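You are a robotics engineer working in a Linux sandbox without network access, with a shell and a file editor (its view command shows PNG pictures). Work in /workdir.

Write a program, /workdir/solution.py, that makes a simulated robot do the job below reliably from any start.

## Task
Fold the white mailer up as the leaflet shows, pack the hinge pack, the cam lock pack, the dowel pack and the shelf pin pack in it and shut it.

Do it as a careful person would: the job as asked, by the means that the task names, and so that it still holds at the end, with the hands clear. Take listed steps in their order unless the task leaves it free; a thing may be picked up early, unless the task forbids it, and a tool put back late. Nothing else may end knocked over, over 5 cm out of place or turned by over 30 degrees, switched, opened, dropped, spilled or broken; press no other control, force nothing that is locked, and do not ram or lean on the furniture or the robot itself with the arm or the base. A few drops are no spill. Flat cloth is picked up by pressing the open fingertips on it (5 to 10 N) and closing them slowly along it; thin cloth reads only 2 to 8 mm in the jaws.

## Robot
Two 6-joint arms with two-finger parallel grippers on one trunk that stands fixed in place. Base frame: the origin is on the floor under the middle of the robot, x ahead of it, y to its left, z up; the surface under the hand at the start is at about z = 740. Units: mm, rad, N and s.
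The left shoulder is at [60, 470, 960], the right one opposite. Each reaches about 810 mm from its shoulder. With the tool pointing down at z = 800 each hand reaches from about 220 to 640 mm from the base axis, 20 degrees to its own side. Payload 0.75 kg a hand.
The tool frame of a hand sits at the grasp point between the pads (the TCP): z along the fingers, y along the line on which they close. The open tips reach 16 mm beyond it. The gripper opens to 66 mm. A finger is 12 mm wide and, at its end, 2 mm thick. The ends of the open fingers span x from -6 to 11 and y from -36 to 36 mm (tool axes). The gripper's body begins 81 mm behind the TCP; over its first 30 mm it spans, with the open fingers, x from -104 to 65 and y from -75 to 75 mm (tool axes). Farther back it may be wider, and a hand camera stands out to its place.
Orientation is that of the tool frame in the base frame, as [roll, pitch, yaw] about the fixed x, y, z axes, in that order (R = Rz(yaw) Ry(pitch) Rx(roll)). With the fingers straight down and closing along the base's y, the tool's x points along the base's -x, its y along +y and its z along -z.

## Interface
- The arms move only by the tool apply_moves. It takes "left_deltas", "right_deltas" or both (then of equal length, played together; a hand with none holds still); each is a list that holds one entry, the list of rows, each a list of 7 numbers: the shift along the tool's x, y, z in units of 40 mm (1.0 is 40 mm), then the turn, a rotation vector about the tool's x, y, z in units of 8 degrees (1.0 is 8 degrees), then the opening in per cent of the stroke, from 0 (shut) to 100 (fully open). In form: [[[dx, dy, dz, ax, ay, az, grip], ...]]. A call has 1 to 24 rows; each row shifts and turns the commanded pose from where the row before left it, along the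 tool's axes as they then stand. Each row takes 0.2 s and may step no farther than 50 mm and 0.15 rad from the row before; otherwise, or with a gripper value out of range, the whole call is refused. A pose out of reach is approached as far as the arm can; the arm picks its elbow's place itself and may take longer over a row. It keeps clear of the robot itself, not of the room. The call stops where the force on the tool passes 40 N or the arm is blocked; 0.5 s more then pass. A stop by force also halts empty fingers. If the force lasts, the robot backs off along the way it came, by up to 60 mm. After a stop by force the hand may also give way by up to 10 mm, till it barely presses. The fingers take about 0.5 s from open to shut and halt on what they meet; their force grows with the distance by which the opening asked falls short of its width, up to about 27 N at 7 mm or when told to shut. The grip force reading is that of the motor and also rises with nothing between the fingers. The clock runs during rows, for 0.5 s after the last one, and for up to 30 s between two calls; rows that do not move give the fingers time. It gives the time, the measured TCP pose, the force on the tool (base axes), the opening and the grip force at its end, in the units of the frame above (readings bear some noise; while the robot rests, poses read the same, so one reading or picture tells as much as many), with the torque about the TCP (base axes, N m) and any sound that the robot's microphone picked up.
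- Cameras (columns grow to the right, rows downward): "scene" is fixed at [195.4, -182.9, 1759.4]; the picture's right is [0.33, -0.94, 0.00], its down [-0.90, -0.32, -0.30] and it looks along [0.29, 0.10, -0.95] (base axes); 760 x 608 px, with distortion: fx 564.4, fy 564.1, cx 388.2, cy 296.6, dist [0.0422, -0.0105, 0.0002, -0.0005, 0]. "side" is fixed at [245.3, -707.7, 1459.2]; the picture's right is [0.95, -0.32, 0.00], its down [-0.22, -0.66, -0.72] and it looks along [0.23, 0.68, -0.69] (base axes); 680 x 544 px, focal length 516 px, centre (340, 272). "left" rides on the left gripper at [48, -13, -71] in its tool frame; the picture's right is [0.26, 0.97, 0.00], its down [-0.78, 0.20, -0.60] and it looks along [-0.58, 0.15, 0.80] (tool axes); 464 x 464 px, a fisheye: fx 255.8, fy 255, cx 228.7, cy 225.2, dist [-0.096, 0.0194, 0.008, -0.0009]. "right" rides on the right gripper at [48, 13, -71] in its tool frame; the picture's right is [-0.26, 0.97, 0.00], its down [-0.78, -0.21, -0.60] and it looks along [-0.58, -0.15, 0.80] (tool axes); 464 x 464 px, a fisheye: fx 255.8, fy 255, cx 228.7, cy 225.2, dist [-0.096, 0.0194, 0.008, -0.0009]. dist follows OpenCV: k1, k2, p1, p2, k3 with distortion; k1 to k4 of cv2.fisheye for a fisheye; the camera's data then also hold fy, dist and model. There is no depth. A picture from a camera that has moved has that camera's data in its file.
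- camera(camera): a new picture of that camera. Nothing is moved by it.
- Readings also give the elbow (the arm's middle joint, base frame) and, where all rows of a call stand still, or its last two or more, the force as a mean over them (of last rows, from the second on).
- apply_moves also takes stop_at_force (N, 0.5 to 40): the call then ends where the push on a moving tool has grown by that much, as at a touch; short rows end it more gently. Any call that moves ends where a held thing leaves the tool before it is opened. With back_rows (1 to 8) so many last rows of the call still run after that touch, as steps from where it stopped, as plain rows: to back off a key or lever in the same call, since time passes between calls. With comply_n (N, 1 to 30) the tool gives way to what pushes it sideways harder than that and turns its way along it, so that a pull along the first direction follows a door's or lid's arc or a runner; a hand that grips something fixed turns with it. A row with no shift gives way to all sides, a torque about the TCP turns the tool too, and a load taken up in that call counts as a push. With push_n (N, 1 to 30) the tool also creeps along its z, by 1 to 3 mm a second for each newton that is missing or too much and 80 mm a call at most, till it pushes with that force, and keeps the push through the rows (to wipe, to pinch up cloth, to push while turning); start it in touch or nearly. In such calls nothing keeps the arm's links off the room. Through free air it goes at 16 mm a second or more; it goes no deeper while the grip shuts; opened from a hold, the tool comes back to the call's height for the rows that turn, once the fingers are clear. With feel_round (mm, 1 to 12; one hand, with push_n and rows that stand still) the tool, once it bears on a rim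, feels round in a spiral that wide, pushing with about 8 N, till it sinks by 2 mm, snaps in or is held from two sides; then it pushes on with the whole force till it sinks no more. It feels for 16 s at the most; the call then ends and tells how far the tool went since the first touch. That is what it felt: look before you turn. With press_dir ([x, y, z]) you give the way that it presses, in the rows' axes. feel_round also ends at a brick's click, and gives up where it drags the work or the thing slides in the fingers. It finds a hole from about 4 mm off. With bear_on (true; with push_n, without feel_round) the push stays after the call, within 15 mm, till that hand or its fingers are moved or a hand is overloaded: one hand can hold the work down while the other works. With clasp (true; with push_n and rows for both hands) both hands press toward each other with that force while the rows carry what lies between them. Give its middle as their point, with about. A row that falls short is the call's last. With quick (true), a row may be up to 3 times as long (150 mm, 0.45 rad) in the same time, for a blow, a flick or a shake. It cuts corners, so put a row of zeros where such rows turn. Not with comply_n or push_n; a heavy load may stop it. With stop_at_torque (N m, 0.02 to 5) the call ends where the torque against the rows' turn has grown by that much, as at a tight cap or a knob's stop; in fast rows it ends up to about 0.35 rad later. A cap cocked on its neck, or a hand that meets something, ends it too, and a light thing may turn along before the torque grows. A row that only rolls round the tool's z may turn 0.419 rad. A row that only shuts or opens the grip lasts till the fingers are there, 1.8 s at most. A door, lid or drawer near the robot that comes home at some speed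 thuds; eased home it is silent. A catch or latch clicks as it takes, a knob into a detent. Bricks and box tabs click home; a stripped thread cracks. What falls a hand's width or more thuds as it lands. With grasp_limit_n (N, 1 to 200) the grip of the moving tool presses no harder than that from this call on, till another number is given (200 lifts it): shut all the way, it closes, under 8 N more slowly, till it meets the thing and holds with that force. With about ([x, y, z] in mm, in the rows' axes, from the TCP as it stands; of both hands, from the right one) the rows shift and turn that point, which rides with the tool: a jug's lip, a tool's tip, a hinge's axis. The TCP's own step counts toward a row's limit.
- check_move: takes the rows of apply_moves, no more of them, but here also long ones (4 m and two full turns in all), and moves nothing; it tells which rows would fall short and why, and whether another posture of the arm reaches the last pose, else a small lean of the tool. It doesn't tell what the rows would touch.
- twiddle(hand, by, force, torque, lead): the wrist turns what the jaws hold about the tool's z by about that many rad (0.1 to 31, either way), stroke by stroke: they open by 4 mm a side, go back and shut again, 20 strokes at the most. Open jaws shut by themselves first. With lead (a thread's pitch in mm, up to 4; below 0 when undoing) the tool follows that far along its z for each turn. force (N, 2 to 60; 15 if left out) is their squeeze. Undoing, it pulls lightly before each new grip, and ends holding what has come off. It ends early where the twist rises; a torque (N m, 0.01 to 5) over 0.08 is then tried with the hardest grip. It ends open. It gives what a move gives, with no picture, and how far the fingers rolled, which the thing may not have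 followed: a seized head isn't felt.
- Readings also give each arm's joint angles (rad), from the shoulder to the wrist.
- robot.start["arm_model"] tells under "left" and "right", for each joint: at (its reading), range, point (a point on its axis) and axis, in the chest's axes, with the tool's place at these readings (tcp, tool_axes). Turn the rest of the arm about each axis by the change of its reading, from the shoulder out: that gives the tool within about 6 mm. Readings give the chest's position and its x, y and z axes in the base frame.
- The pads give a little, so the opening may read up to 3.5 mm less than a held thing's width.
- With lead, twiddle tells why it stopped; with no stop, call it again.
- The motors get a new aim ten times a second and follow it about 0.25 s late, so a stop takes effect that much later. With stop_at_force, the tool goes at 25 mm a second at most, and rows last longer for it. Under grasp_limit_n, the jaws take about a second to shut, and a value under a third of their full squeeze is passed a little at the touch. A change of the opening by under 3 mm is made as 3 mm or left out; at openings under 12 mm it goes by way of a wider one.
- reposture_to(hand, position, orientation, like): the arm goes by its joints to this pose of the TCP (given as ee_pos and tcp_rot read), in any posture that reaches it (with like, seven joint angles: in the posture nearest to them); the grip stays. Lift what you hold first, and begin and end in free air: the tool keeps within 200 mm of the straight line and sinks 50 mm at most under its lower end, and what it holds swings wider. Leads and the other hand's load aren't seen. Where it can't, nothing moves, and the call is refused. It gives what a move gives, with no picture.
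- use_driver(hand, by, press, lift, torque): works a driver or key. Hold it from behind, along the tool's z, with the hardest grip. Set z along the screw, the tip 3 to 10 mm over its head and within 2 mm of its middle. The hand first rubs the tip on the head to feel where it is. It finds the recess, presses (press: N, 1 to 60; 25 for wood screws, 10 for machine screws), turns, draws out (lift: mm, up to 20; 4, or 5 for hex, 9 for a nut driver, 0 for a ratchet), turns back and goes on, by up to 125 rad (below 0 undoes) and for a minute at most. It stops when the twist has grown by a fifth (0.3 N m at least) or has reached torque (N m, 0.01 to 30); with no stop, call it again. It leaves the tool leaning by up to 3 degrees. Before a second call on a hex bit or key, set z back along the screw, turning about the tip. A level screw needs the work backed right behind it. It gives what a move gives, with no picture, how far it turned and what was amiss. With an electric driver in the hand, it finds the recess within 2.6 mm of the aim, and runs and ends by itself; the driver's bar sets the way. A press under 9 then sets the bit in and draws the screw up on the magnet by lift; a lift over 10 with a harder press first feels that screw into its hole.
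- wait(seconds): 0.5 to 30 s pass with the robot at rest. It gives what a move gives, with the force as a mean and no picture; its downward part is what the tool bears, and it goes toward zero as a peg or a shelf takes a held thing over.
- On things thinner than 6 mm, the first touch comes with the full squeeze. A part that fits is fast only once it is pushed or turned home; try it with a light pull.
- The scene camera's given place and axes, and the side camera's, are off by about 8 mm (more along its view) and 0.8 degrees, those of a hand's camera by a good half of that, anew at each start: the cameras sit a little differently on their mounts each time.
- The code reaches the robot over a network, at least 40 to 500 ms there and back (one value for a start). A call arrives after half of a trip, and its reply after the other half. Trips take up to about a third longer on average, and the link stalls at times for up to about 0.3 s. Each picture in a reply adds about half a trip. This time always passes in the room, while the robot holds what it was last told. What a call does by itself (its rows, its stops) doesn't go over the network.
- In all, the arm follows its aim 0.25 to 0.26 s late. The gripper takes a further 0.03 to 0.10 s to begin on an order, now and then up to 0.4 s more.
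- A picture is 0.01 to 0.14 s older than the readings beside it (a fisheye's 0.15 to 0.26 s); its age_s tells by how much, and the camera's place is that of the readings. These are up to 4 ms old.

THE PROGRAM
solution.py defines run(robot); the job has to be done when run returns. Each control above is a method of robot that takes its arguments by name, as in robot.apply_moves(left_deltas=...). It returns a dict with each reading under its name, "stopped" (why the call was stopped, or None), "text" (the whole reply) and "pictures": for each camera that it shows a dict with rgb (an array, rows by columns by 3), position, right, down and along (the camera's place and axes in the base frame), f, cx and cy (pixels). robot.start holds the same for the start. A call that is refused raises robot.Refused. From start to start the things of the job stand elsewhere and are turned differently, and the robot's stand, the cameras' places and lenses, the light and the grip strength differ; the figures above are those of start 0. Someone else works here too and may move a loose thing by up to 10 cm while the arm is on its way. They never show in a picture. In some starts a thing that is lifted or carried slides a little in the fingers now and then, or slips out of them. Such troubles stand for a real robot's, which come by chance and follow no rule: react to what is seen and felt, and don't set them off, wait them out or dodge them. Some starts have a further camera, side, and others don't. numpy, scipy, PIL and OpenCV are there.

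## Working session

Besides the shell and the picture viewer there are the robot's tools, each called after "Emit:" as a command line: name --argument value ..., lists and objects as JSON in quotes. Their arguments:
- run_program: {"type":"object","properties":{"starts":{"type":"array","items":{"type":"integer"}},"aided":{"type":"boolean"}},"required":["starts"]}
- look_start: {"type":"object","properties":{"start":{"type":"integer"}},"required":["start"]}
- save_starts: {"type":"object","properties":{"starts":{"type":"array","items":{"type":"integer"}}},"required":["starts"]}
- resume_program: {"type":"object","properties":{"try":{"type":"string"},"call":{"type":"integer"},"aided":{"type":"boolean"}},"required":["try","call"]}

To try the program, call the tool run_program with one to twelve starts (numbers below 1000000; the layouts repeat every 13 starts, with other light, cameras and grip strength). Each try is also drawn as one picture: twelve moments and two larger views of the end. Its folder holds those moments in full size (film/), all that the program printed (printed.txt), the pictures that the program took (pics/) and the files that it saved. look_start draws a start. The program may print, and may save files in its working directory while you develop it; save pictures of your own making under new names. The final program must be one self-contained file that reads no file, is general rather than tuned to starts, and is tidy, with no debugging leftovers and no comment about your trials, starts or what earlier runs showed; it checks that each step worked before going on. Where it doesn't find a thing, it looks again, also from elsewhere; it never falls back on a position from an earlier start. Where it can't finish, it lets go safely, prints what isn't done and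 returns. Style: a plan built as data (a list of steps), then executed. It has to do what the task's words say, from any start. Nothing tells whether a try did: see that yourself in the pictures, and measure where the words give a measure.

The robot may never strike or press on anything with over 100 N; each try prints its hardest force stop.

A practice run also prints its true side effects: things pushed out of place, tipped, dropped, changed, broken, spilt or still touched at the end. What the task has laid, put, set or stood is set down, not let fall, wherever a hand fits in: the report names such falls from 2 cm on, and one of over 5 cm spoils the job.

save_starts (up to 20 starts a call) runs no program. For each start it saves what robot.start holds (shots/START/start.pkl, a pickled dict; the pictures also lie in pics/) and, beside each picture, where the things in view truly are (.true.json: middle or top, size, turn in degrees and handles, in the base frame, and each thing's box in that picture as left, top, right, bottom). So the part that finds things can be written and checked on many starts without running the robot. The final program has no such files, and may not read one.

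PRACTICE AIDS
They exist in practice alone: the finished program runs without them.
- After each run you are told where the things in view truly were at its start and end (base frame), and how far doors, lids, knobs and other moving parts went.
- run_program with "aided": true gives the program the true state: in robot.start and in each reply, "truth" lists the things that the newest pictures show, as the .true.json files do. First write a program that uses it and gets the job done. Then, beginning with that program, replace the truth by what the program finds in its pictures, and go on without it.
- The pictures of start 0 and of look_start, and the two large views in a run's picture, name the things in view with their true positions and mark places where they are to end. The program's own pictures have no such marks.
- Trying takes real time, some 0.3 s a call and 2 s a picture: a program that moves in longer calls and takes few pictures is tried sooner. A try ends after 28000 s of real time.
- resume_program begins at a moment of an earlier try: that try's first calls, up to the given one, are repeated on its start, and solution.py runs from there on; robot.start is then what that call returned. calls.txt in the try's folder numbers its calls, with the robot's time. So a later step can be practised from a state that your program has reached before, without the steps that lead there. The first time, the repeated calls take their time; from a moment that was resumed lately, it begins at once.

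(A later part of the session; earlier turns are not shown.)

View /workdir/tmp/a.png

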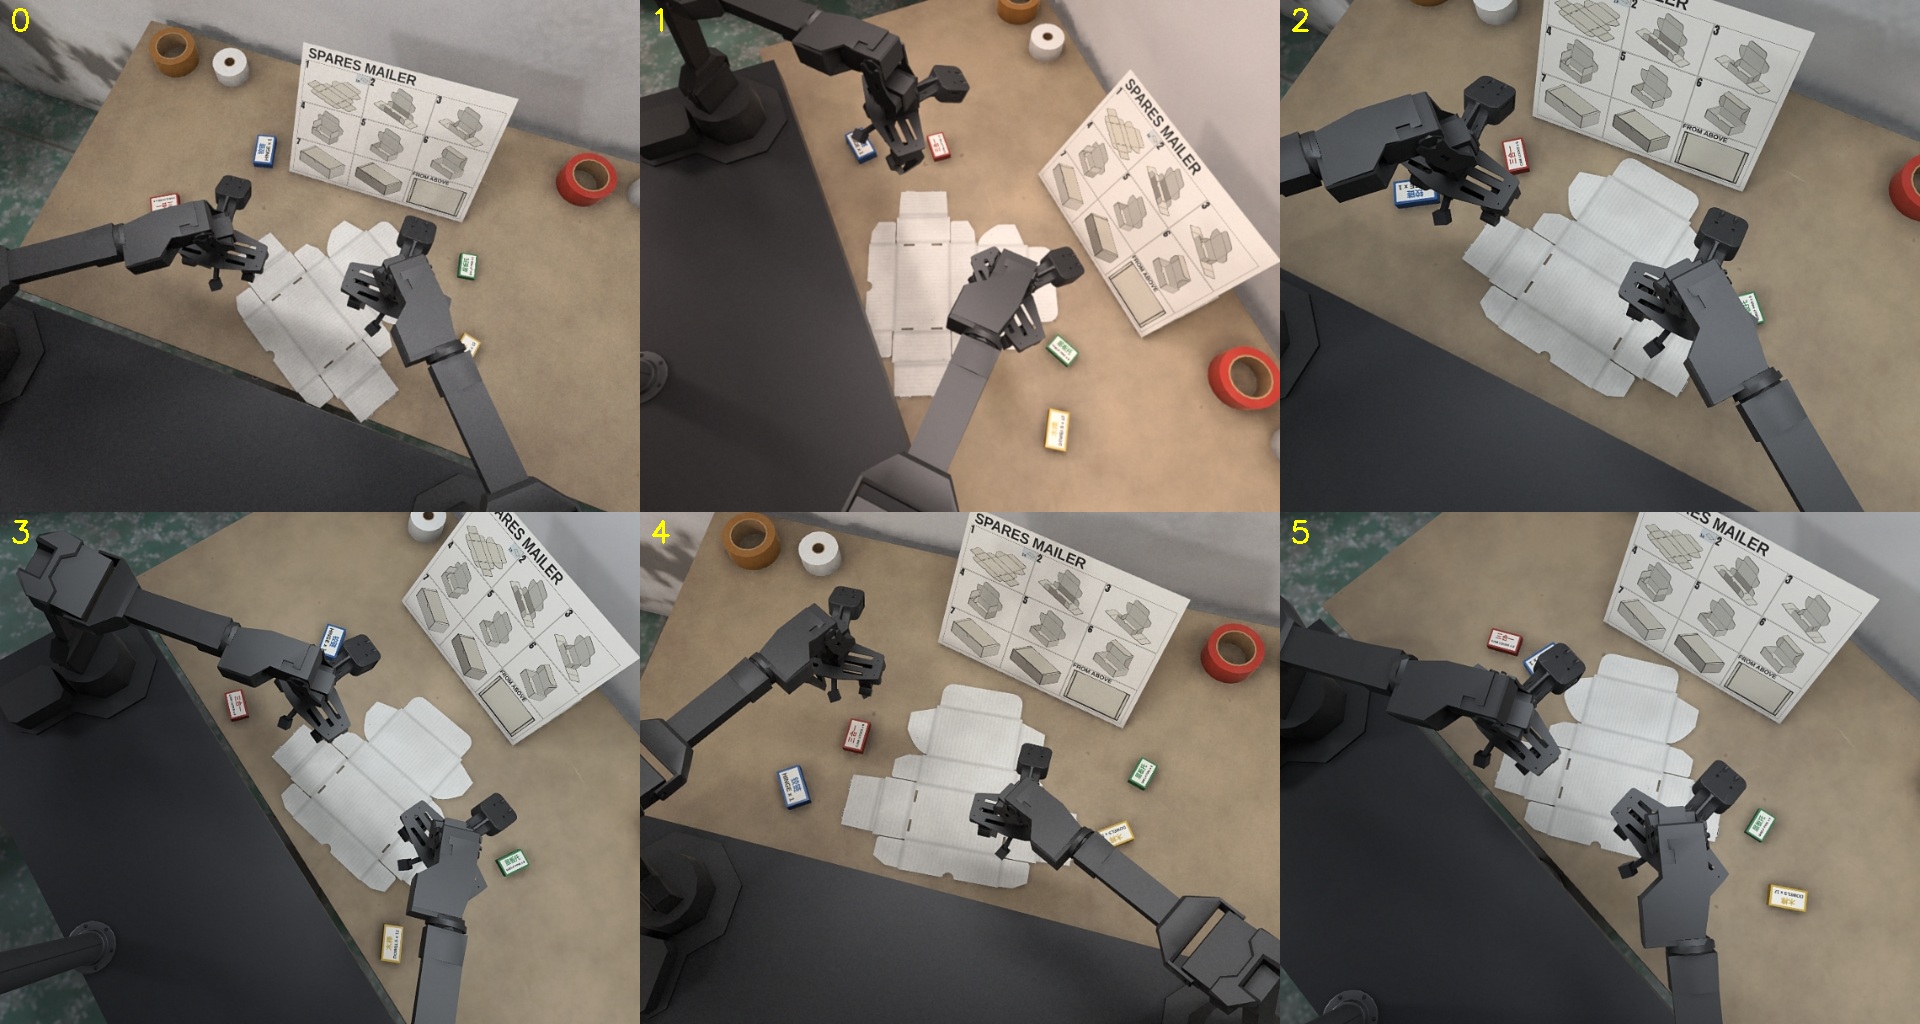

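View /workdir/tmp/b.png

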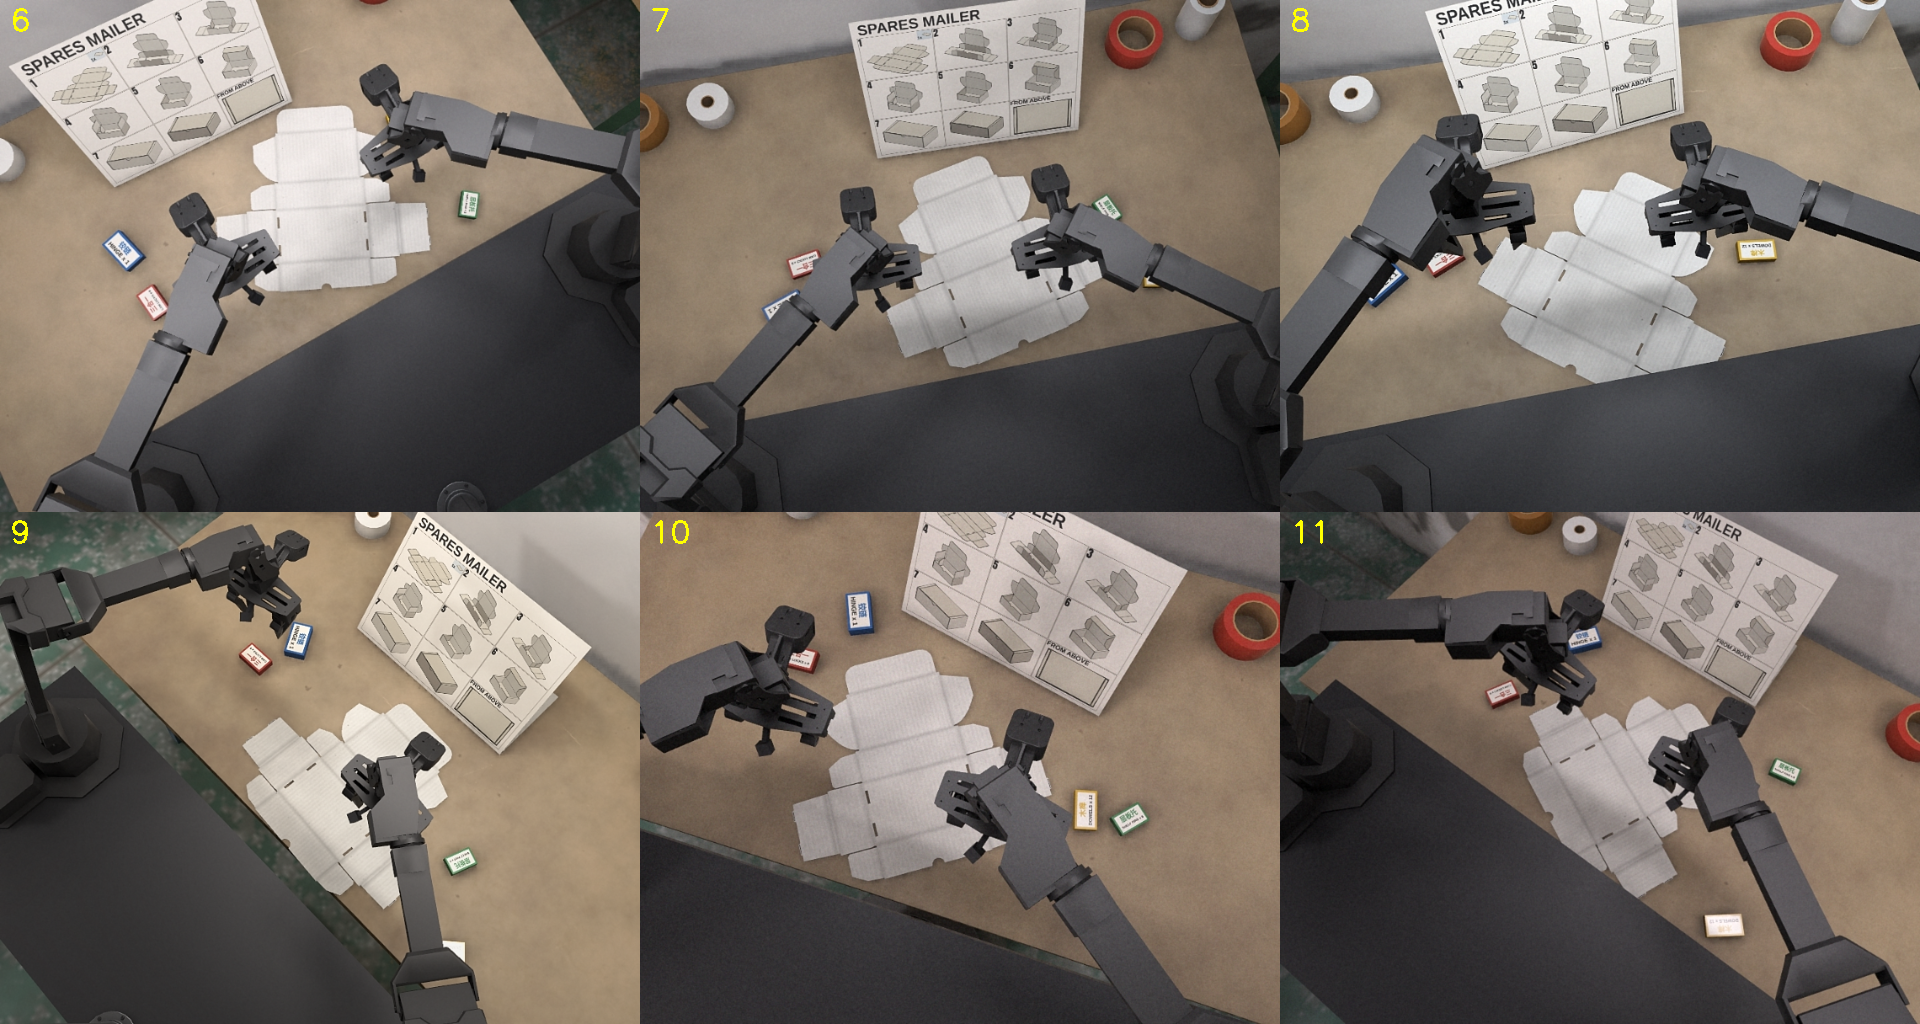

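```bash
cd /workdir; python3 -c "
import cv2, numpy as np
im=cv2.imread('shots/0/pics/000_scene.png')
src=np.float32([[360,51],[615,117],[551,263],[345,203]])
dst=np.float32([[0,0],[1500,0],[1500,1100],[0,1100]])
H=cv2.getPerspectiveTransform(src,dst)
cv2.imwrite('tmp/leaf.png',cv2.warpPerspective(im,H,(1500,1100),flags=cv2.INTER_LANCZOS4))
im=cv2.imread('shots/6/pics/000_scene.png')
cv2.imwrite('tmp/blank.png',cv2.resize(im[100:370,230:530],None,fx=4,fy=4,interpolation=cv2.INTER_LANCZOS4))
"
```

```text
(no output)
```

View /workdir/tmp/leaf.png

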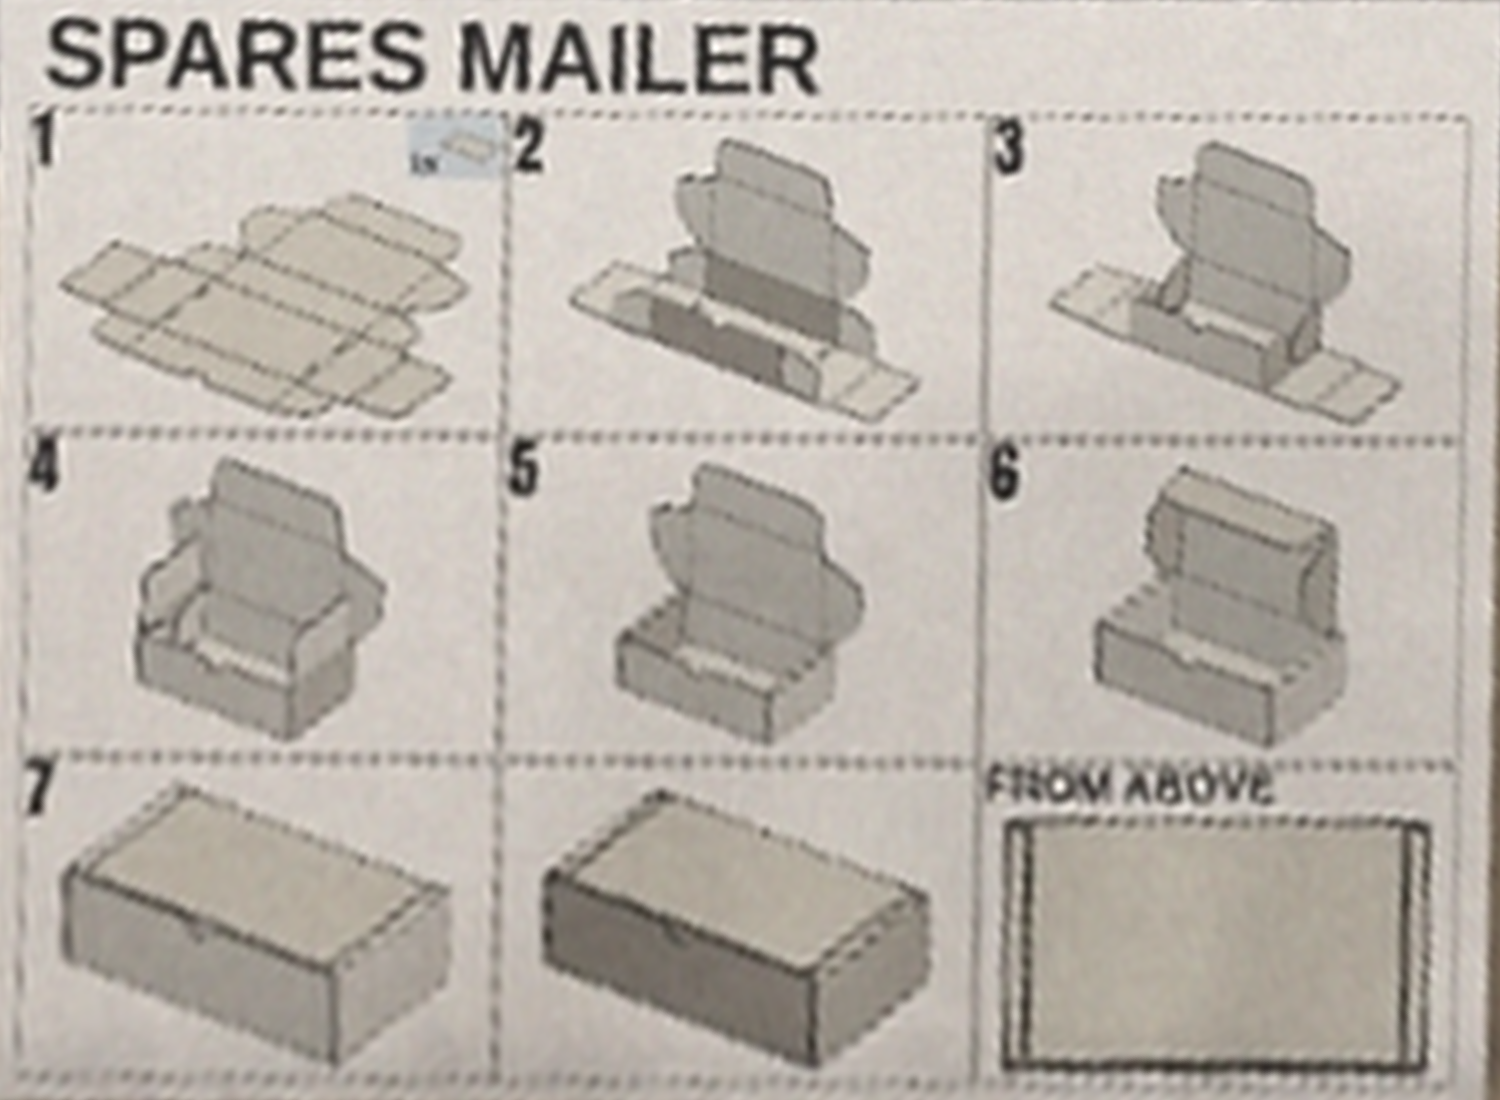

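View /workdir/tmp/blank.png

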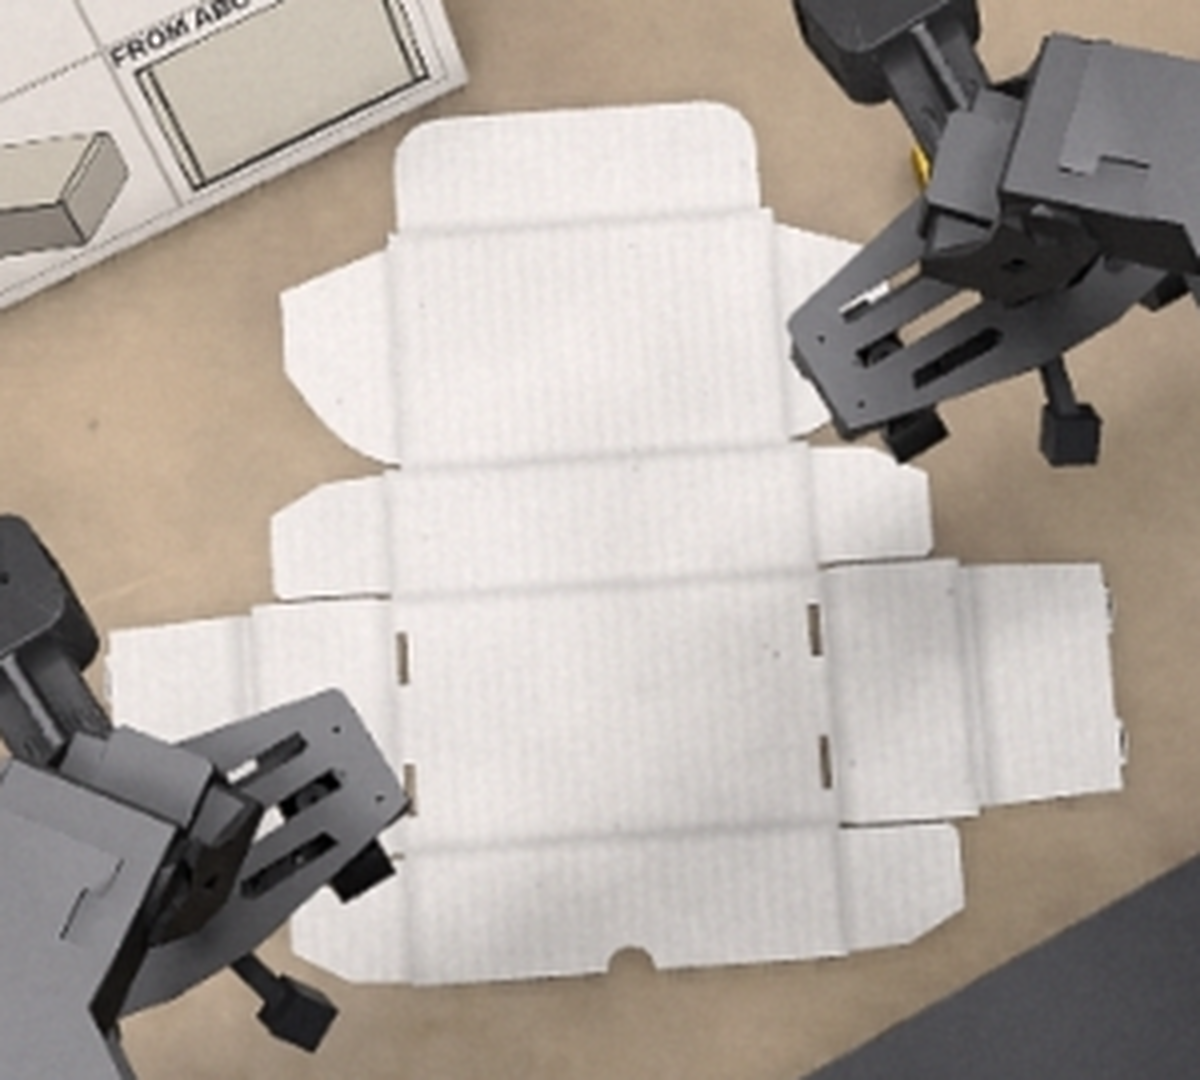

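```bash
cd /workdir; cat > solution.py <<'E'
import numpy as np, time, pickle
from scipy.spatial.transform import Rotation as Rot
def R_(r): return Rot.from_euler('xyz', r).as_matrix()
def run(robot):
    st=robot.start
    print(st.keys())
    cmd={h:[np.array(st[h+'_ee_pos'],float),R_(st[h+'_tcp_rot'])] for h in('left','right')}
    def rows(h,p,R,n,g):
        p0,R0=cmd[h]; out=[]
        rv=Rot.from_matrix(R0.T@R).as_rotvec()/n
        Rc=R0
        for i in range(n):
            out.append([*(Rc.T@(p-p0)/n/40),*(np.degrees(rv)/8),g]); Rc=Rc@Rot.from_rotvec(rv).as_matrix()
        cmd[h]=[np.array(p,float),R]
        return [[list(map(float,r)) for r in out]]
    D=np.diag([-1.,1,-1])
    def rep(r,t):
        print('--- real',round(time.time()-t,2),'pics',list(r['pictures'].keys()) if r.get('pictures') else None, 'keys',list(r.keys()) if t==0 else '')
        for h in cmd:
            if h+'_ee_pos' in r: print(r['time'],h,np.round(np.array(r[h+'_ee_pos'])-cmd[h][0],1),np.round(np.degrees(Rot.from_matrix(R_(r[h+'_tcp_rot'])@cmd[h][1].T).as_rotvec()),2),r[h+'_ft_force'],r['stopped'])
    t=time.time()
    r=robot.apply_moves(left_deltas=rows('left',np.array([330,420,1000]),D,12,100),right_deltas=rows('right',np.array([330,-420,1000]),D,12,100)); rep(r,t); print(r['text']); print(r.keys())
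    t=time.time(); r=robot.camera(camera='scene'); print('cam',time.time()-t, r.keys()); print(r['text'])
    for x in r.get('truth',[]): print(x)
    for k in range(3):
        t=time.time(); r=robot.apply_moves(left_deltas=[[[0,0,0,0,0,0,100]]*2]); rep(r,t)
    for p in ([330,150,900],[330,150,850],[330,150,900],[330,100,900],[330,150,900],[332,150,900],[334,150,900],[336,150,900],[338,150,900]):
        t=time.time(); r=robot.apply_moves(left_deltas=rows('left',np.array(p),D,8,0)); rep(r,t)
    t=time.time(); r=robot.camera(camera='left'); print('cam',time.time()-t)
    r=robot.camera(camera='side')
    r=robot.check_move(left_deltas=rows('left',np.array([338,-200,760]),D,8,0)); print(r['text'], r.keys())
E
```

```text
(no output)
```

Emit:
run_program --starts '[4]' --aided true

```text
start 4: the program ran to its end; ended at 30 s after 17 calls; force stops 0; side effects: none; picture: runs/002_start4/film.png
truly, at the start (base frame, mm): white mailer middle [330.0, 42.0, 741.0], turned -86.0 degrees; hinge pack middle [310.0, 368.0, 751.0], turned -146.0 degrees; white mailer inside top [334.0, 42.0, 743.0], turned -86.0 degrees; cam lock pack middle [442.0, 282.0, 749.0], turned 2.0 degrees; dowel pack middle [369.0, -250.0, 749.0], turned 126.0 degrees; shelf pin pack middle [506.0, -282.0, 748.0], turned -17.0 degrees; white mailer right front ear middle [254.0, -83.0, 741.0], turned to -0.0 degrees (shut 90.0, open 0.0); white mailer right outer wall middle [339.0, -86.0, 741.0], turned to -0.0 degrees (shut 90.0, open 0.0); white mailer right wall top middle [341.0, -118.0, 741.0], turned to 0.0 degrees (shut 90.0, open 0.0); white mailer right inner wall middle [343.0, -151.0, 741.0], turned to 0.0 degrees (shut 90.0, open 0.0); white mailer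 front wall middle [245.0, 36.0, 741.0], turned to 0.0 degrees (shut 90.0, open 0.0); white mailer right back ear middle [423.0, -72.0, 741.0], turned to 0.0 degrees (shut 90.0, open 0.0); white mailer back wall middle [416.0, 48.0, 741.0], turned to -0.0 degrees (shut 90.0, open 0.0); white mailer left back ear middle [406.0, 168.0, 741.0], turned to 0.0 degrees (shut 90.0, open 0.0); white mailer left lid wing middle [494.0, 162.0, 741.0], turned to 0.0 degrees (shut 90.0, open 0.0); white mailer left inner wall middle [317.0, 235.0, 741.0], turned to 0.0 degrees (shut 90.0, open 0.0)
truly, at the end (base frame, mm): white mailer middle [330.0, 42.0, 741.0], turned -86.0 degrees; hinge pack middle [310.0, 368.0, 751.0], turned -146.0 degrees; white mailer inside top [334.0, 42.0, 743.0], turned -86.0 degrees; cam lock pack middle [442.0, 282.0, 749.0], turned 2.0 degrees; dowel pack middle [369.0, -250.0, 749.0], turned 126.0 degrees; shelf pin pack middle [506.0, -282.0, 748.0], turned -17.0 degrees; white mailer left outer wall middle [321.0, 170.0, 741.0], turned to -0.0 degrees (shut 90.0, open 0.0); white mailer left wall top middle [319.0, 203.0, 741.0], turned to 0.0 degrees (shut 90.0, open 0.0); white mailer left back ear middle [406.0, 168.0, 741.0], turned to 0.0 degrees (shut 90.0, open 0.0); white mailer left inner wall middle [317.0, 235.0, 741.0], turned to 0.0 degrees (shut 90.0, open 0.0); white mailer left front ear middle [238.0, 156.0, 741.0], turned to -0.0 degrees (shut 90.0, open 0.0); white mailer back wall middle [416.0, 48.0, 741.0], turned to -0.0 degrees (shut 90.0, open 0.0); white mailer front wall middle [245.0, 36.0, 741.0], turned to 0.0 degrees (shut 90.0, open 0.0); white mailer left lid wing middle [494.0, 162.0, 741.0], turned to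 0.0 degrees (shut 90.0, open 0.0); white mailer lid middle [500.0, 54.0, 741.0], turned to -0.0 degrees (shut 90.0, open 0.0); white mailer right outer wall middle [339.0, -86.0, 741.0], turned to -0.0 degrees (shut 90.0, open 0.0)
truly, parts that move: white mailer right front ear turns from 90 (shut) to 0 (open) degrees: -0 at the start, -0 to -0 on the way, -0 at the end; white mailer right outer wall turns from 90 (shut) to 0 (open) degrees: -0 at the start, -0 to -0 on the way, -0 at the end; white mailer right wall top turns from 90 (shut) to 0 (open) degrees: 0 at the start, 0 to 0 on the way, 0 at the end; white mailer right inner wall turns from 90 (shut) to 0 (open) degrees: 0 at the start, 0 to 0 on the way, 0 at the end; white mailer front wall turns from 90 (shut) to 0 (open) degrees: 0 at the start, 0 to 0 on the way, 0 at the end; white mailer right back ear turns from 90 (shut) to 0 (open) degrees: 0 at the start, 0 to 0 on the way, 0 at the end; white mailer back wall turns from 90 (shut) to 0 (open) degrees: -0 at the start, -0 to -0 on the way, -0 at the end; white mailer left back ear turns from 90 (shut) to 0 (open) degrees: 0 at the start, 0 to 0 on the way, 0 at the end
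iler right front ear', 'centre': [254.0, -83.0, 741.0], 'handles': [[259.0, -102.0, 741.0]], 'moves': 'turns', 'axis': [-1.0, -0.07, 0.0], 'pivot': [250.0, -58.0, 741.0], 'now': -0.0, 'shut_open': [90.0, 0.0]}
--- real 0.6 pics None keys 
4.7 left [ 0.  -1.  -0.9] [-0.32 -0.4   0.03] [2.9, -1.5, 1.4] None
4.7 right [ 0.7  2.1 -2.7] [ 0.84  0.4  -0.21] [4.2, 0.8, 0.2] None
--- real 0.54 pics None keys 
5.9 left [-0.2 -1.  -1. ] [-0.32 -0.4   0.03] [3.5, -1.4, 1.1] None
5.9 right [ 0.6  2.1 -2.7] [ 0.84  0.4  -0.21] [2.6, 0.6, -0.3] None
--- real 0.55 pics None keys 
7.2 left [-0.3 -0.9 -1. ] [-0.32 -0.4   0.03] [3.1, -0.4, 1.1] None
7.2 right [ 0.5  2.  -2.8] [ 0.84  0.4  -0.21] [3.5, 0.4, 0.2] None
--- real 1.15 pics None keys 
9.6 left [-1.1  3.6  0.1] [ 0.32 -0.29  0.02] [-2.1, 3.3, -0.1] None
9.6 right [ 0.5  1.9 -3.1] [ 0.84  0.4  -0.21] [2.5, 1.3, 0.0] None
--- real 1.45 pics None keys 
12.0 left [ 3.5 -1.6  5.4] [-0.43 -0.92  0.09] [0.5, -0.8, 1.9] None
12.0 right [ 0.3  1.8 -3.1] [ 0.84  0.4  -0.21] [2.7, 0.6, 0.5] None
--- real 1.1 pics None keys 
14.5 left [-0.5  3.3 -8.8] [1.06 0.4  0.09] [-0.1, 0.6, -2.4] None
14.5 right [ 0.1  1.8 -3.1] [ 0.84  0.4  -0.21] [2.7, 0.6, 0.7] None
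--- real 1.08 pics None keys 
16.9 left [ 1.2  3.2 -0.3] [ 0.26 -0.4   0.21] [-2.9, 5.6, -0.7] None
16.9 right [ 0.   1.7 -3.1] [ 0.84  0.4  -0.21] [2.6, 0.9, -0.2] None
--- real 1.5 pics None keys 
19.4 left [ 1.2 -2.2 -4.5] [ 0.72 -0.11  0.32] [3.3, -4.5, -1.1] None
19.4 right [-0.2  1.8 -3. ] [ 0.84  0.4  -0.21] [1.6, 0.5, 0.0] None
--- real 1.05 pics None keys 
21.8 left [-0.7 -0.7 -4.9] [ 0.72 -0.11  0.32] [1.2, -2.6, -1.7] None
21.8 right [-0.3  1.7 -2.9] [ 0.84  0.4  -0.21] [1.6, 1.3, 0.6] None
--- real 1.05 pics None keys 
24.2 left [-1.5  0.4 -4.6] [ 0.72 -0.11  0.32] [1.0, -1.4, -1.6] None
24.2 right [-0.3  1.7 -2.9] [ 0.84  0.4  -0.21] [2.0, 0.7, -0.6] None
--- real 1.45 pics None keys 
26.7 left [-2.9  0.6 -4.3] [0.72 0.   0.32] [-1.0, 1.0, -1.0] None
26.7 right [-0.4  1.7 -2.8] [ 0.84  0.4  -0.21] [1.1, 0.8, -0.9] None
--- real 1.05 pics None keys 
29.1 left [-3.2  1.3 -3.1] [ 0.61 -0.11  0.32] [-2.8, 1.7, -1.4] None
29.1 right [-0.5  1.7 -2.8] [ 0.84  0.4  -0.21] [1.1, 1.4, -0.1] None
cam 0.8585114479064941
left hand would fall short: row 5, 6, 7, 8 (row 5: joint 2 at its end (1 is at the shoulder); short by 6.0 mm and 0.0 rad; no clear posture reaches the last pose from here) dict_keys(['stopped', 'text', 'left hand would fall short', 'truth', 'pictures'])
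```

```bash
cd /workdir; ls -R runs/002_start4 | head -50; head -c 3500 runs/002_start4/printed.txt; cat runs/002_start4/calls.txt | cut -c1-200
```

```text
runs/002_start4:
calls.txt
film
film.png
pics
printed.txt
solution.py

runs/002_start4/film:
00_0s.png
01_3s.png
02_3s.png
03_10s.png
04_10s.png
05_17s.png
06_17s.png
07_24s.png
08_24s.png
09_29s.png
10_29s.png
11_30s.png

runs/002_start4/pics:
000_left.json
000_left.png
000_right.json
000_right.png
000_scene.json
000_scene.png
000_side.json
000_side.png
002_scene.json
002_scene.png
018_left.json
018_left.png
020_side.json
020_side.png
dict_keys(['stopped', 'text', 'time', 'left_ee_pos', 'left_tcp_rot', 'left_ft_force', 'left_torque', 'left_opening', 'left_grip_force', 'left_joint angles', 'left_elbow', 'right_ee_pos', 'right_tcp_rot', 'right_ft_force', 'right_torque', 'right_opening', 'right_grip_force', 'right_joint angles', 'right_elbow', 'chest position', 'chest axes', 'truth', 'pictures', 'arm_model'])
--- real 1.5 pics None keys 
3.1 left [ 0.6 -1.3 -0.6] [-0.32 -0.4   0.03] [3.4, -2.0, 0.7] None
3.1 right [ 1.   2.  -2.6] [ 0.67  0.28 -0.32] [4.0, 2.5, 1.1] None
time: 3.1
left_ee_pos: [330.6, 418.7, 999.4]
left_tcp_rot: [-3.136, 0.007, -3.141]
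left_ft_force: [3.4, -2.0, 0.7]
left_torque: [0.04, 0.05, 0.04]
left_opening: 65.9
left_grip_force: 0.1
left_joint angles: [0.185, -0.257, 0.0, 2.049, 0.003, 1.342, 0.183]
left_elbow: [42.1, 472.9, 1265.0]
right_ee_pos: [331.0, -418.0, 997.4]
right_tcp_rot: [3.13, -0.005, 3.136]
right_ft_force: [4.0, 2.5, 1.1]
right_torque: [0.0, -0.08, -0.07]
right_opening: 65.9
right_grip_force: 0.1
right_joint angles: [0.18, -0.246, 0.0, 2.047, 0.014, 1.344, 0.18]
right_elbow: [45.0, -473.0, 1264.9]
left joints allow a turn about the tool's z of: [3.142, -2.793]
right joints allow a turn about the tool's z of: [2.793, -3.142]
chest position: [0.2, -0.3, 960.2]
chest axes: [[1.0, 0.0, 0.0], [0.0, 1.0, 0.0], [0.0, 0.0, 1.0]]
dict_keys(['stopped', 'text', 'time', 'left_ee_pos', 'left_tcp_rot', 'left_ft_force', 'left_torque', 'left_opening', 'left_grip_force', 'left_joint angles', 'left_elbow', 'right_ee_pos', 'right_tcp_rot', 'right_ft_force', 'right_torque', 'right_opening', 'right_grip_force', 'right_joint angles', 'right_elbow', "left joints allow a turn about the tool's z of", "right joints allow a turn about the tool's z of", 'chest position', 'chest axes', 'truth', 'pictures'])
cam 0.9412248134613037 dict_keys(['stopped', 'text', 'taken', 'truth', 'pictures'])
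taken
{'name': 'white mailer', 'centre': [330.0, 42.0, 741.0], 'size': [196.0, 113.0, 3.0], 'yaw': -86.0, 'tilt': 0, 'foot_top_z': [740.0, 743.0]}
{'name': 'hinge pack', 'centre': [310.0, 368.0, 751.0], 'size': [76.0, 45.0, 22.0], 'yaw': -146.0, 'tilt': 0, 'foot_top_z': [740.0, 762.0]}
{'name': 'white mailer inside', 'top': [334.0, 42.0, 743.0], 'size': [152.0, 86.0], 'yaw': -86.0}
{'name': 'cam lock pack', 'centre': [442.0, 282.0, 749.0], 'size': [64.0, 40.0, 18.0], 'yaw': 2.0, 'tilt': 0, 'foot_top_z': [740.0, 758.0]}
{'name': 'dowel pack', 'centre': [369.0, -250.0, 749.0], 'size': [68.0, 38.0, 18.0], 'yaw': 126.0, 'tilt': 0, 'foot_top_z': [740.0, 758.0]}
{'name': 'shelf pin pack', 'centre': [506.0, -282.0, 748.0], 'size': [55.0, 36.0, 17.0], 'yaw': -17.0, 'tilt': 0, 'foot_top_z': [740.0, 757.0]}
{'name': 'white mailer left inner wall', 'centre': [317.0, 235.0, 741.0], 'handles': [[316.0, 256.0, 741.0]], 'moves': 'turns', 'axis': [1.0, 0.07, 0.0], 'pivot': [319.0, 206.0, 741.0], 'now': 0.0, 'shut_open': [90.0, 0.0]}
{'name': 'white mailer left wall top', 'centre': [319.0, 203.0, 741.0], 'moves': 'turns', 'axis': [1.0, 0.07, 0.0], 'pivot': [319.0, 199.0, 741.0], 'now': 0.0, 'shut_open': [90.0, 0.0]}
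{'name': 'white mailer left outer wall', 'centre': [321.0, 170.0, 741.0], 'moves': 'turns', 'axis': [1.0, 0.07, 0.0], 'pivot': [323.0, 140.0, 741.0], 'now': -0.0, 'shut_open': [90.0, 0.0]}
{'name': 'white mailer left back ear', 'centre': [406.0, 168.0, 741.0], 'handles': [[401.0, 187.0, 741.0]], 'moves': 'turns', 'axis': [1.0, 0.07, 0.0], 'pivot': [410.0, 143.0, 741.0], 'now': 0.0,1 3.1 s apply_moves
2 3.4 s camera
3 4.7 s apply_moves
4 5.9 s apply_moves
5 7.2 s apply_moves
6 9.6 s apply_moves
7 12.0 s apply_moves
8 14.5 s apply_moves
9 16.9 s apply_moves
10 19.4 s apply_moves
11 21.8 s apply_moves
12 24.2 s apply_moves
13 26.7 s apply_moves
14 29.1 s apply_moves
15 29.4 s camera
16 29.8 s camera
17 30.3 s check_move
```

View /workdir/runs/002_start4/film.png

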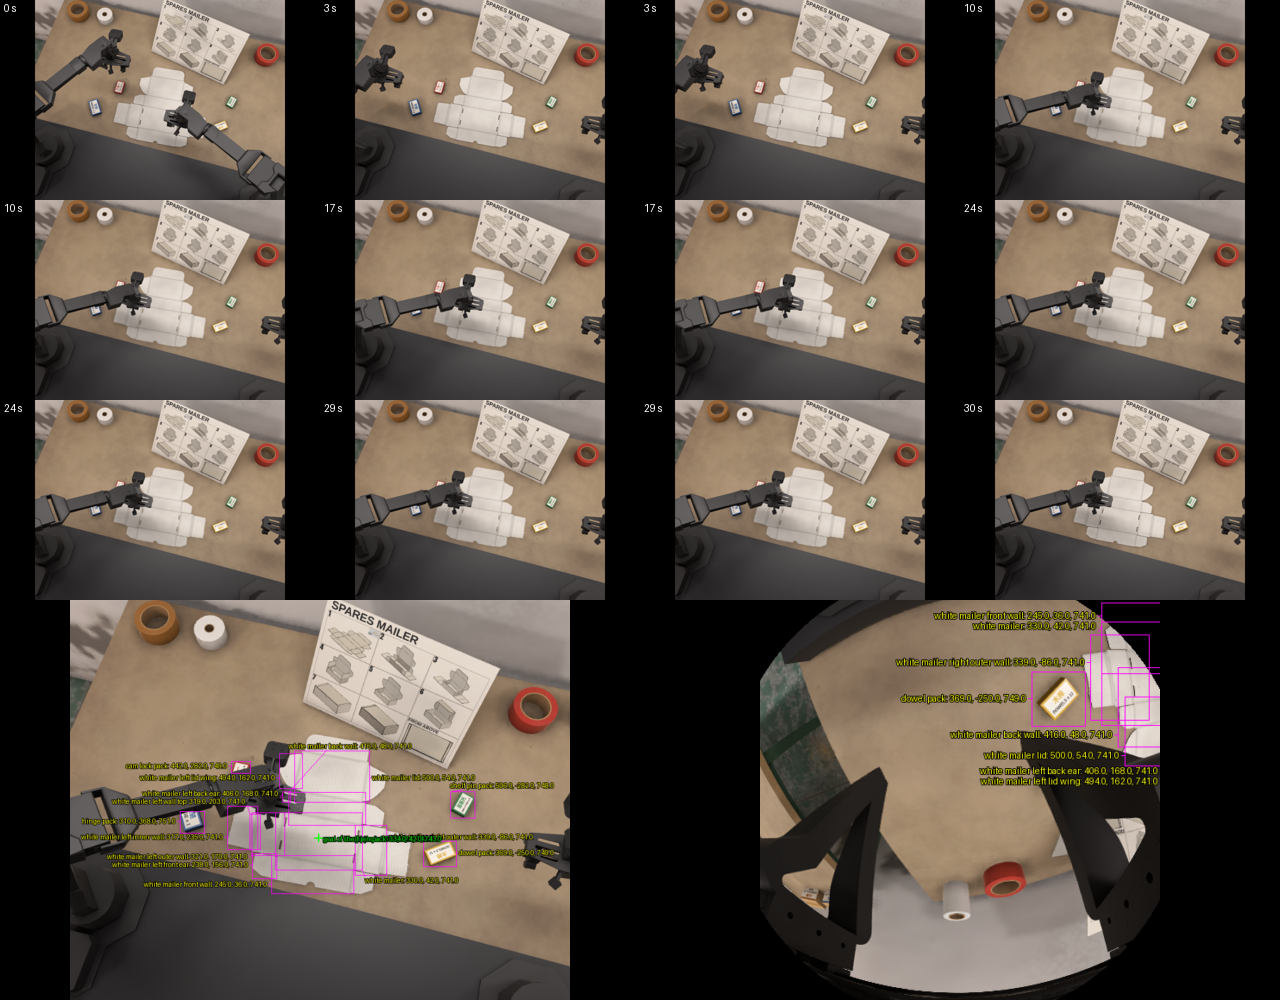

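```bash
mkdir -p /workdir/dev; cd /workdir/dev; cat > kin.py <<'E'
import numpy as np
from scipy.spatial.transform import Rotation as Rot

HANDS = ('left', 'right')
SIDE = {'left': -1.0, 'right': 1.0}
UPPER_ARM = np.array([59.6, 0.0, 300.0])
FOREARM, HAND = 300.0, 199.8
Q_LOW = np.array([-3.054, -1.815, 0.035, -3.054, -1.832, -3.054])
Q_HIGH = np.array([3.054, 1.221, 3.106, 3.054, 2.199, 3.054])


def rz(a):
    c, s = np.cos(a), np.sin(a)
    return np.array([[c, -s, 0], [s, c, 0], [0, 0, 1.0]])


def ry(a):
    c, s = np.cos(a), np.sin(a)
    return np.array([[c, 0, s], [0, 1.0, 0], [-s, 0, c]])


def rx(a):
    c, s = np.cos(a), np.sin(a)
    return np.array([[1.0, 0, 0], [0, c, -s], [0, s, c]])


def rexp(v):
    return Rot.from_rotvec(np.asarray(v, float)).as_matrix()


def rlog(R):
    return Rot.from_matrix(R).as_rotvec()


def unit(v):
    v = np.asarray(v, float)
    return v / np.linalg.norm(v)


def shoulder(hand):
    return np.array([60.0, -470.0 * SIDE[hand], 960.0])


def chain(hand, q):
    """Points on the six joint axes, the axes, and the tool's pose."""
    s = SIDE[hand]
    R1 = rz(s * q[0])
    R2 = R1 @ ry(q[1])
    R3 = R2 @ ry(q[2])
    R4 = R3 @ rz(s * q[3])
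    R5 = R4 @ ry(q[4])
    R6 = R5 @ rz(s * q[5])
    S = shoulder(hand)
    E = S + R2 @ UPPER_ARM
    W = E + R3[:, 2] * FOREARM
    points = np.array([S, S, E, W, W, W])
    axes = np.array([s * R1[:, 2], R1[:, 1], R1[:, 1], s * R3[:, 2], R4[:, 1], s * R5[:, 2]])
    return points, axes, W + R6[:, 2] * HAND, R6


def fk(hand, q):
    return chain(hand, q)[2:]


def jacobian(hand, q):
    points, axes, p, _ = chain(hand, q)
    return np.vstack([np.cross(axes, p - points).T, axes.T])


def ik(hand, p, R):
    """Elbow-up, wrist-down joint angles for a tool pose (the nearest ones if it is out of reach)."""
    s = SIDE[hand]
    w = np.asarray(p, float) - R[:, 2] * HAND - shoulder(hand)
    azimuth = np.arctan2(w[1], w[0])
    r, d = np.hypot(w[0], w[1]), np.linalg.norm(w)
    a, bend = np.linalg.norm(UPPER_ARM), np.arctan2(UPPER_ARM[0], UPPER_ARM[2])
    elbow = np.arccos(np.clip((d * d - a * a - FOREARM ** 2) / (2 * a * FOREARM), -1, 1))
    lift = np.arctan2(r, w[2]) - np.arctan2(FOREARM * np.sin(elbow), a + FOREARM * np.cos(elbow)) - bend
    elbow += bend
    M = (rz(azimuth) @ ry(lift + elbow)).T @ R
    return np.array([s * azimuth, lift, elbow, s * np.arctan2(M[1, 2], M[0, 2]),
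                     np.arccos(np.clip(M[2, 2], -1, 1)), s * np.arctan2(M[2, 1], -M[2, 0])])


def joints_of(reply, hand):
    return np.delete(np.array(reply[hand + '_joint angles'], float), 2)


def pose_of(reply, hand):
    return (np.array(reply[hand + '_ee_pos'], float),
            Rot.from_euler('xyz', reply[hand + '_tcp_rot']).as_matrix())
E
python3 - <<'E'
import pickle,sys
sys.path.insert(0,'/workdir/dev')
from kin import *
for i in range(0,13,2):
    s=pickle.load(open(f'/workdir/shots/{i}/start.pkl','rb'))
    for h in HANDS:
        m=s['arm_model'][h]; q=np.delete(m['at'],2)
        p,R=fk(h,q); pp,RR=pose_of(s,h)
        c=s['pictures'][h]
        print(i,h,np.round(p-m['tcp']-[0,0,960],2),np.round(p-pp,1),np.round(ik(h,p,R)-q,4).max(), np.round(R.T@(c['position']-p),1), np.round(R.T@c['along'],3), c['f'],c['cx'],c['cy'],m['point'][1], s['chest position'])
E
```

```text
0 left [-0.08  0.03 -0.06] [-0.2  0.   0. ] -0.0 [ 48.1 -13.8 -71.3] [-0.579  0.153  0.801] 255.8 228.7 225.2 [60.0, 470.0, 0.0] [-0.0, 0.0, 960.0]
0 right [-0.1   0.07 -0.06] [ 0.   0.1 -0.1] 0.0 [ 48.7  13.  -70. ] [-0.578 -0.154  0.801] 255.8 228.7 225.2 [60.0, -470.0, 0.0] [-0.0, 0.0, 960.0]
2 left [-0.01 -0.04 -0.02] [-0.4  0.1  0.2] 0.0 [ 48.5 -13.3 -71.4] [-0.577  0.154  0.802] 255.8 228.7 225.2 [60.0, 470.0, 0.0] [-0.1, 0.1, 960.3]
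2 right [-0.05  0.06 -0.07] [-0.1  0.3  0. ] -0.0 [ 48.3  13.2 -70.4] [-0.577 -0.153  0.803] 255.8 228.7 225.2 [60.0, -470.0, 0.0] [-0.1, 0.1, 960.3]
4 left [-0.06 -0.02 -0.02] [-0.2  0.2 -0. ] -0.0 [ 48.7 -12.6 -71. ] [-0.578  0.153  0.802] 255.8 228.7 225.2 [60.0, 470.0, 0.0] [0.2, -0.3, 960.2]
4 right [-0.06  0.07 -0.07] [-0.1  0.1  0. ] 0.0 [ 47.6  12.9 -70.5] [-0.578 -0.153  0.802] 255.8 228.7 225.2 [60.0, -470.0, 0.0] [0.2, -0.3, 960.2]
6 left [-0.12 -0.07 -0.08] [-0.1  0.1 -0.2] 0.0 [ 47.4 -13.8 -71.3] [-0.578  0.153  0.802] 255.8 228.7 225.2 [60.0, 470.0, 0.0] [0.0, 0.1, 960.1]
6 right [-0.04  0.01 -0.07] [-0.   0.2 -0.1] 0.0 [ 48.6  12.7 -70.1] [-0.578 -0.153  0.802] 255.8 228.7 225.2 [60.0, -470.0, 0.0] [0.0, 0.1, 960.1]
8 left [-0.01 -0.01 -0.09] [ 0.1  0.1 -0.1] 0.0 [ 47.8 -11.9 -71.3] [-0.576  0.153  0.803] 255.8 228.7 225.2 [60.0, 470.0, 0.0] [0.0, -0.1, 959.8]
8 right [-0.07  0.04 -0.14] [ 0.1  0.2 -0. ] 0.0 [ 47.4  12.1 -70.1] [-0.576 -0.153  0.803] 255.8 228.7 225.2 [60.0, -470.0, 0.0] [0.0, -0.1, 959.8]
10 left [ 0.02 -0.04 -0.07] [-0.2  0.1 -0.1] 0.0 [ 47.  -12.9 -71.1] [-0.577  0.154  0.802] 255.8 228.7 225.2 [60.0, 470.0, 0.0] [0.0, -0.0, 960.1]
10 right [-0.05  0.08 -0.11] [-0.1  0.3 -0. ] -0.0 [ 48.4  11.9 -70.2] [-0.577 -0.152  0.802] 255.8 228.7 225.2 [60.0, -470.0, 0.0] [0.0, -0.0, 960.1]
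12 left [ 0.01  0.01 -0.08] [0.1 0.2 0. ] 0.0 [ 48.5 -13.3 -71.5] [-0.579  0.155  0.801] 255.8 228.7 225.2 [60.0, 470.0, 0.0] [0.1, 0.1, 960.0]
12 right [-0.03  0.07 -0.11] [ 0.2  0.4 -0.1] 0.0 [ 48.5  13.1 -70.3] [-0.579 -0.152  0.801] 255.8 228.7 225.2 [60.0, -470.0, 0.0] [0.1, 0.1, 960.0]
```

```bash
cd /workdir/dev; cat > mot0.py <<'E'
import pickle, time
DOWN = np.diag([-1.0, 1.0, -1.0])
class Bot:
    def __init__(s, robot):
        s.robot=robot; s.last=robot.start; s.log=[]; s.pics=[]
        s.cmd={h:pose_of(s.last,h) for h in HANDS}; s.grip={h:100 for h in HANDS}
    def go(s, step=25, turn=0.12, minrows=2, opts={}, **tg):
        n=minrows
        for h,t in tg.items():
            p0,R0=s.cmd[h]
            n=max(n,int(np.ceil(np.linalg.norm(t[0]-p0)/step)),int(np.ceil(np.linalg.norm(rlog(R0.T@t[1]))/turn)))
        rows={}
        for h,t in tg.items():
            p0,R0=s.cmd[h]; rv=rlog(R0.T@t[1])/n; Rc=R0; out=[]
            if len(t)>2: s.grip[h]=t[2]
            for i in range(n):
                out.append([float(v) for v in (*(Rc.T@(t[0]-p0)/n/40),*(np.degrees(rv)/8),s.grip[h])]); Rc=Rc@rexp(rv)
            rows[h]=out; s.cmd[h]=(np.array(t[0],float),t[1])
        for i in range(0,n,24):
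            s.last=s.robot.apply_moves(**{h+'_deltas':[r[i:i+24]] for h,r in rows.items()},**opts)
            if s.last['stopped']: print('STOP',s.last['stopped']); break
        s.log.append(dict(cmd=dict(s.cmd),moved=list(tg),r={k:v for k,v in s.last.items() if k not in('truth','pictures')}))
        return s.last
    def cam(s,c):
        r=s.robot.camera(camera=c); p=r['pictures'][c]
        s.pics.append(dict(cam=c,pic=p,r={k:v for k,v in s.last.items() if k not in('truth','pictures')},truth=r.get('truth'),cmd=dict(s.cmd)))
        return r
    def save(s):
        pickle.dump(dict(log=s.log,pics=s.pics),open('data.pkl','wb'))
def reachable(h,p,R,m=0.03):
    q=ik(h,p,R); return np.linalg.norm(fk(h,q)[0]-p)<0.5 and np.all(q>Q_LOW+m) and np.all(q<Q_HIGH-m)
E
cat > exp1.py <<'E'
def run(robot):
    b=Bot(robot); rng=np.random.default_rng(1)
    M=[t for t in robot.start['truth'] if t['name']=='white mailer'][0]
    c=np.array(M['centre'])
    park={h:(np.array([300,-450*SIDE[h],1000.]),DOWN) for h in HANDS}
    b.go(step=40,**park); b.cam('scene')
    if 'side' in robot.start['pictures']: b.cam('side')
    for h in HANDS:
        k=0
        while k<22:
            az=SIDE[h]*rng.uniform(-0.3,2.0)
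            R=rz(az)@ry(-rng.uniform(-0.5,0.7))@rx(rng.uniform(-0.4,0.4))@DOWN
            look=R@np.array([-0.45,0,0.89])
            if look[2]>-0.55: continue
            tgt=c+np.array([50,0,0])+rng.uniform(-50,50,3)*[1,1,0]
            p=tgt-look*rng.uniform(100,260)
            if p[2]<830 or p[0]<240 or not reachable(h,p,R) or ik(h,p,R)[4]<0.4 or (p-R[:,2]*200)[0]<180: continue
            b.go(step=40,**{h:(p,R,[100,0,50][k%3])}); b.go(**{h:(p,R)}); b.cam(h); k+=1
            if k%8==0: b.cam('scene')
        b.go(step=40,**{h:park[h]})
    b.save()
E
cat kin.py mot0.py exp1.py > ../solution.py
```

```text
(no output)
```

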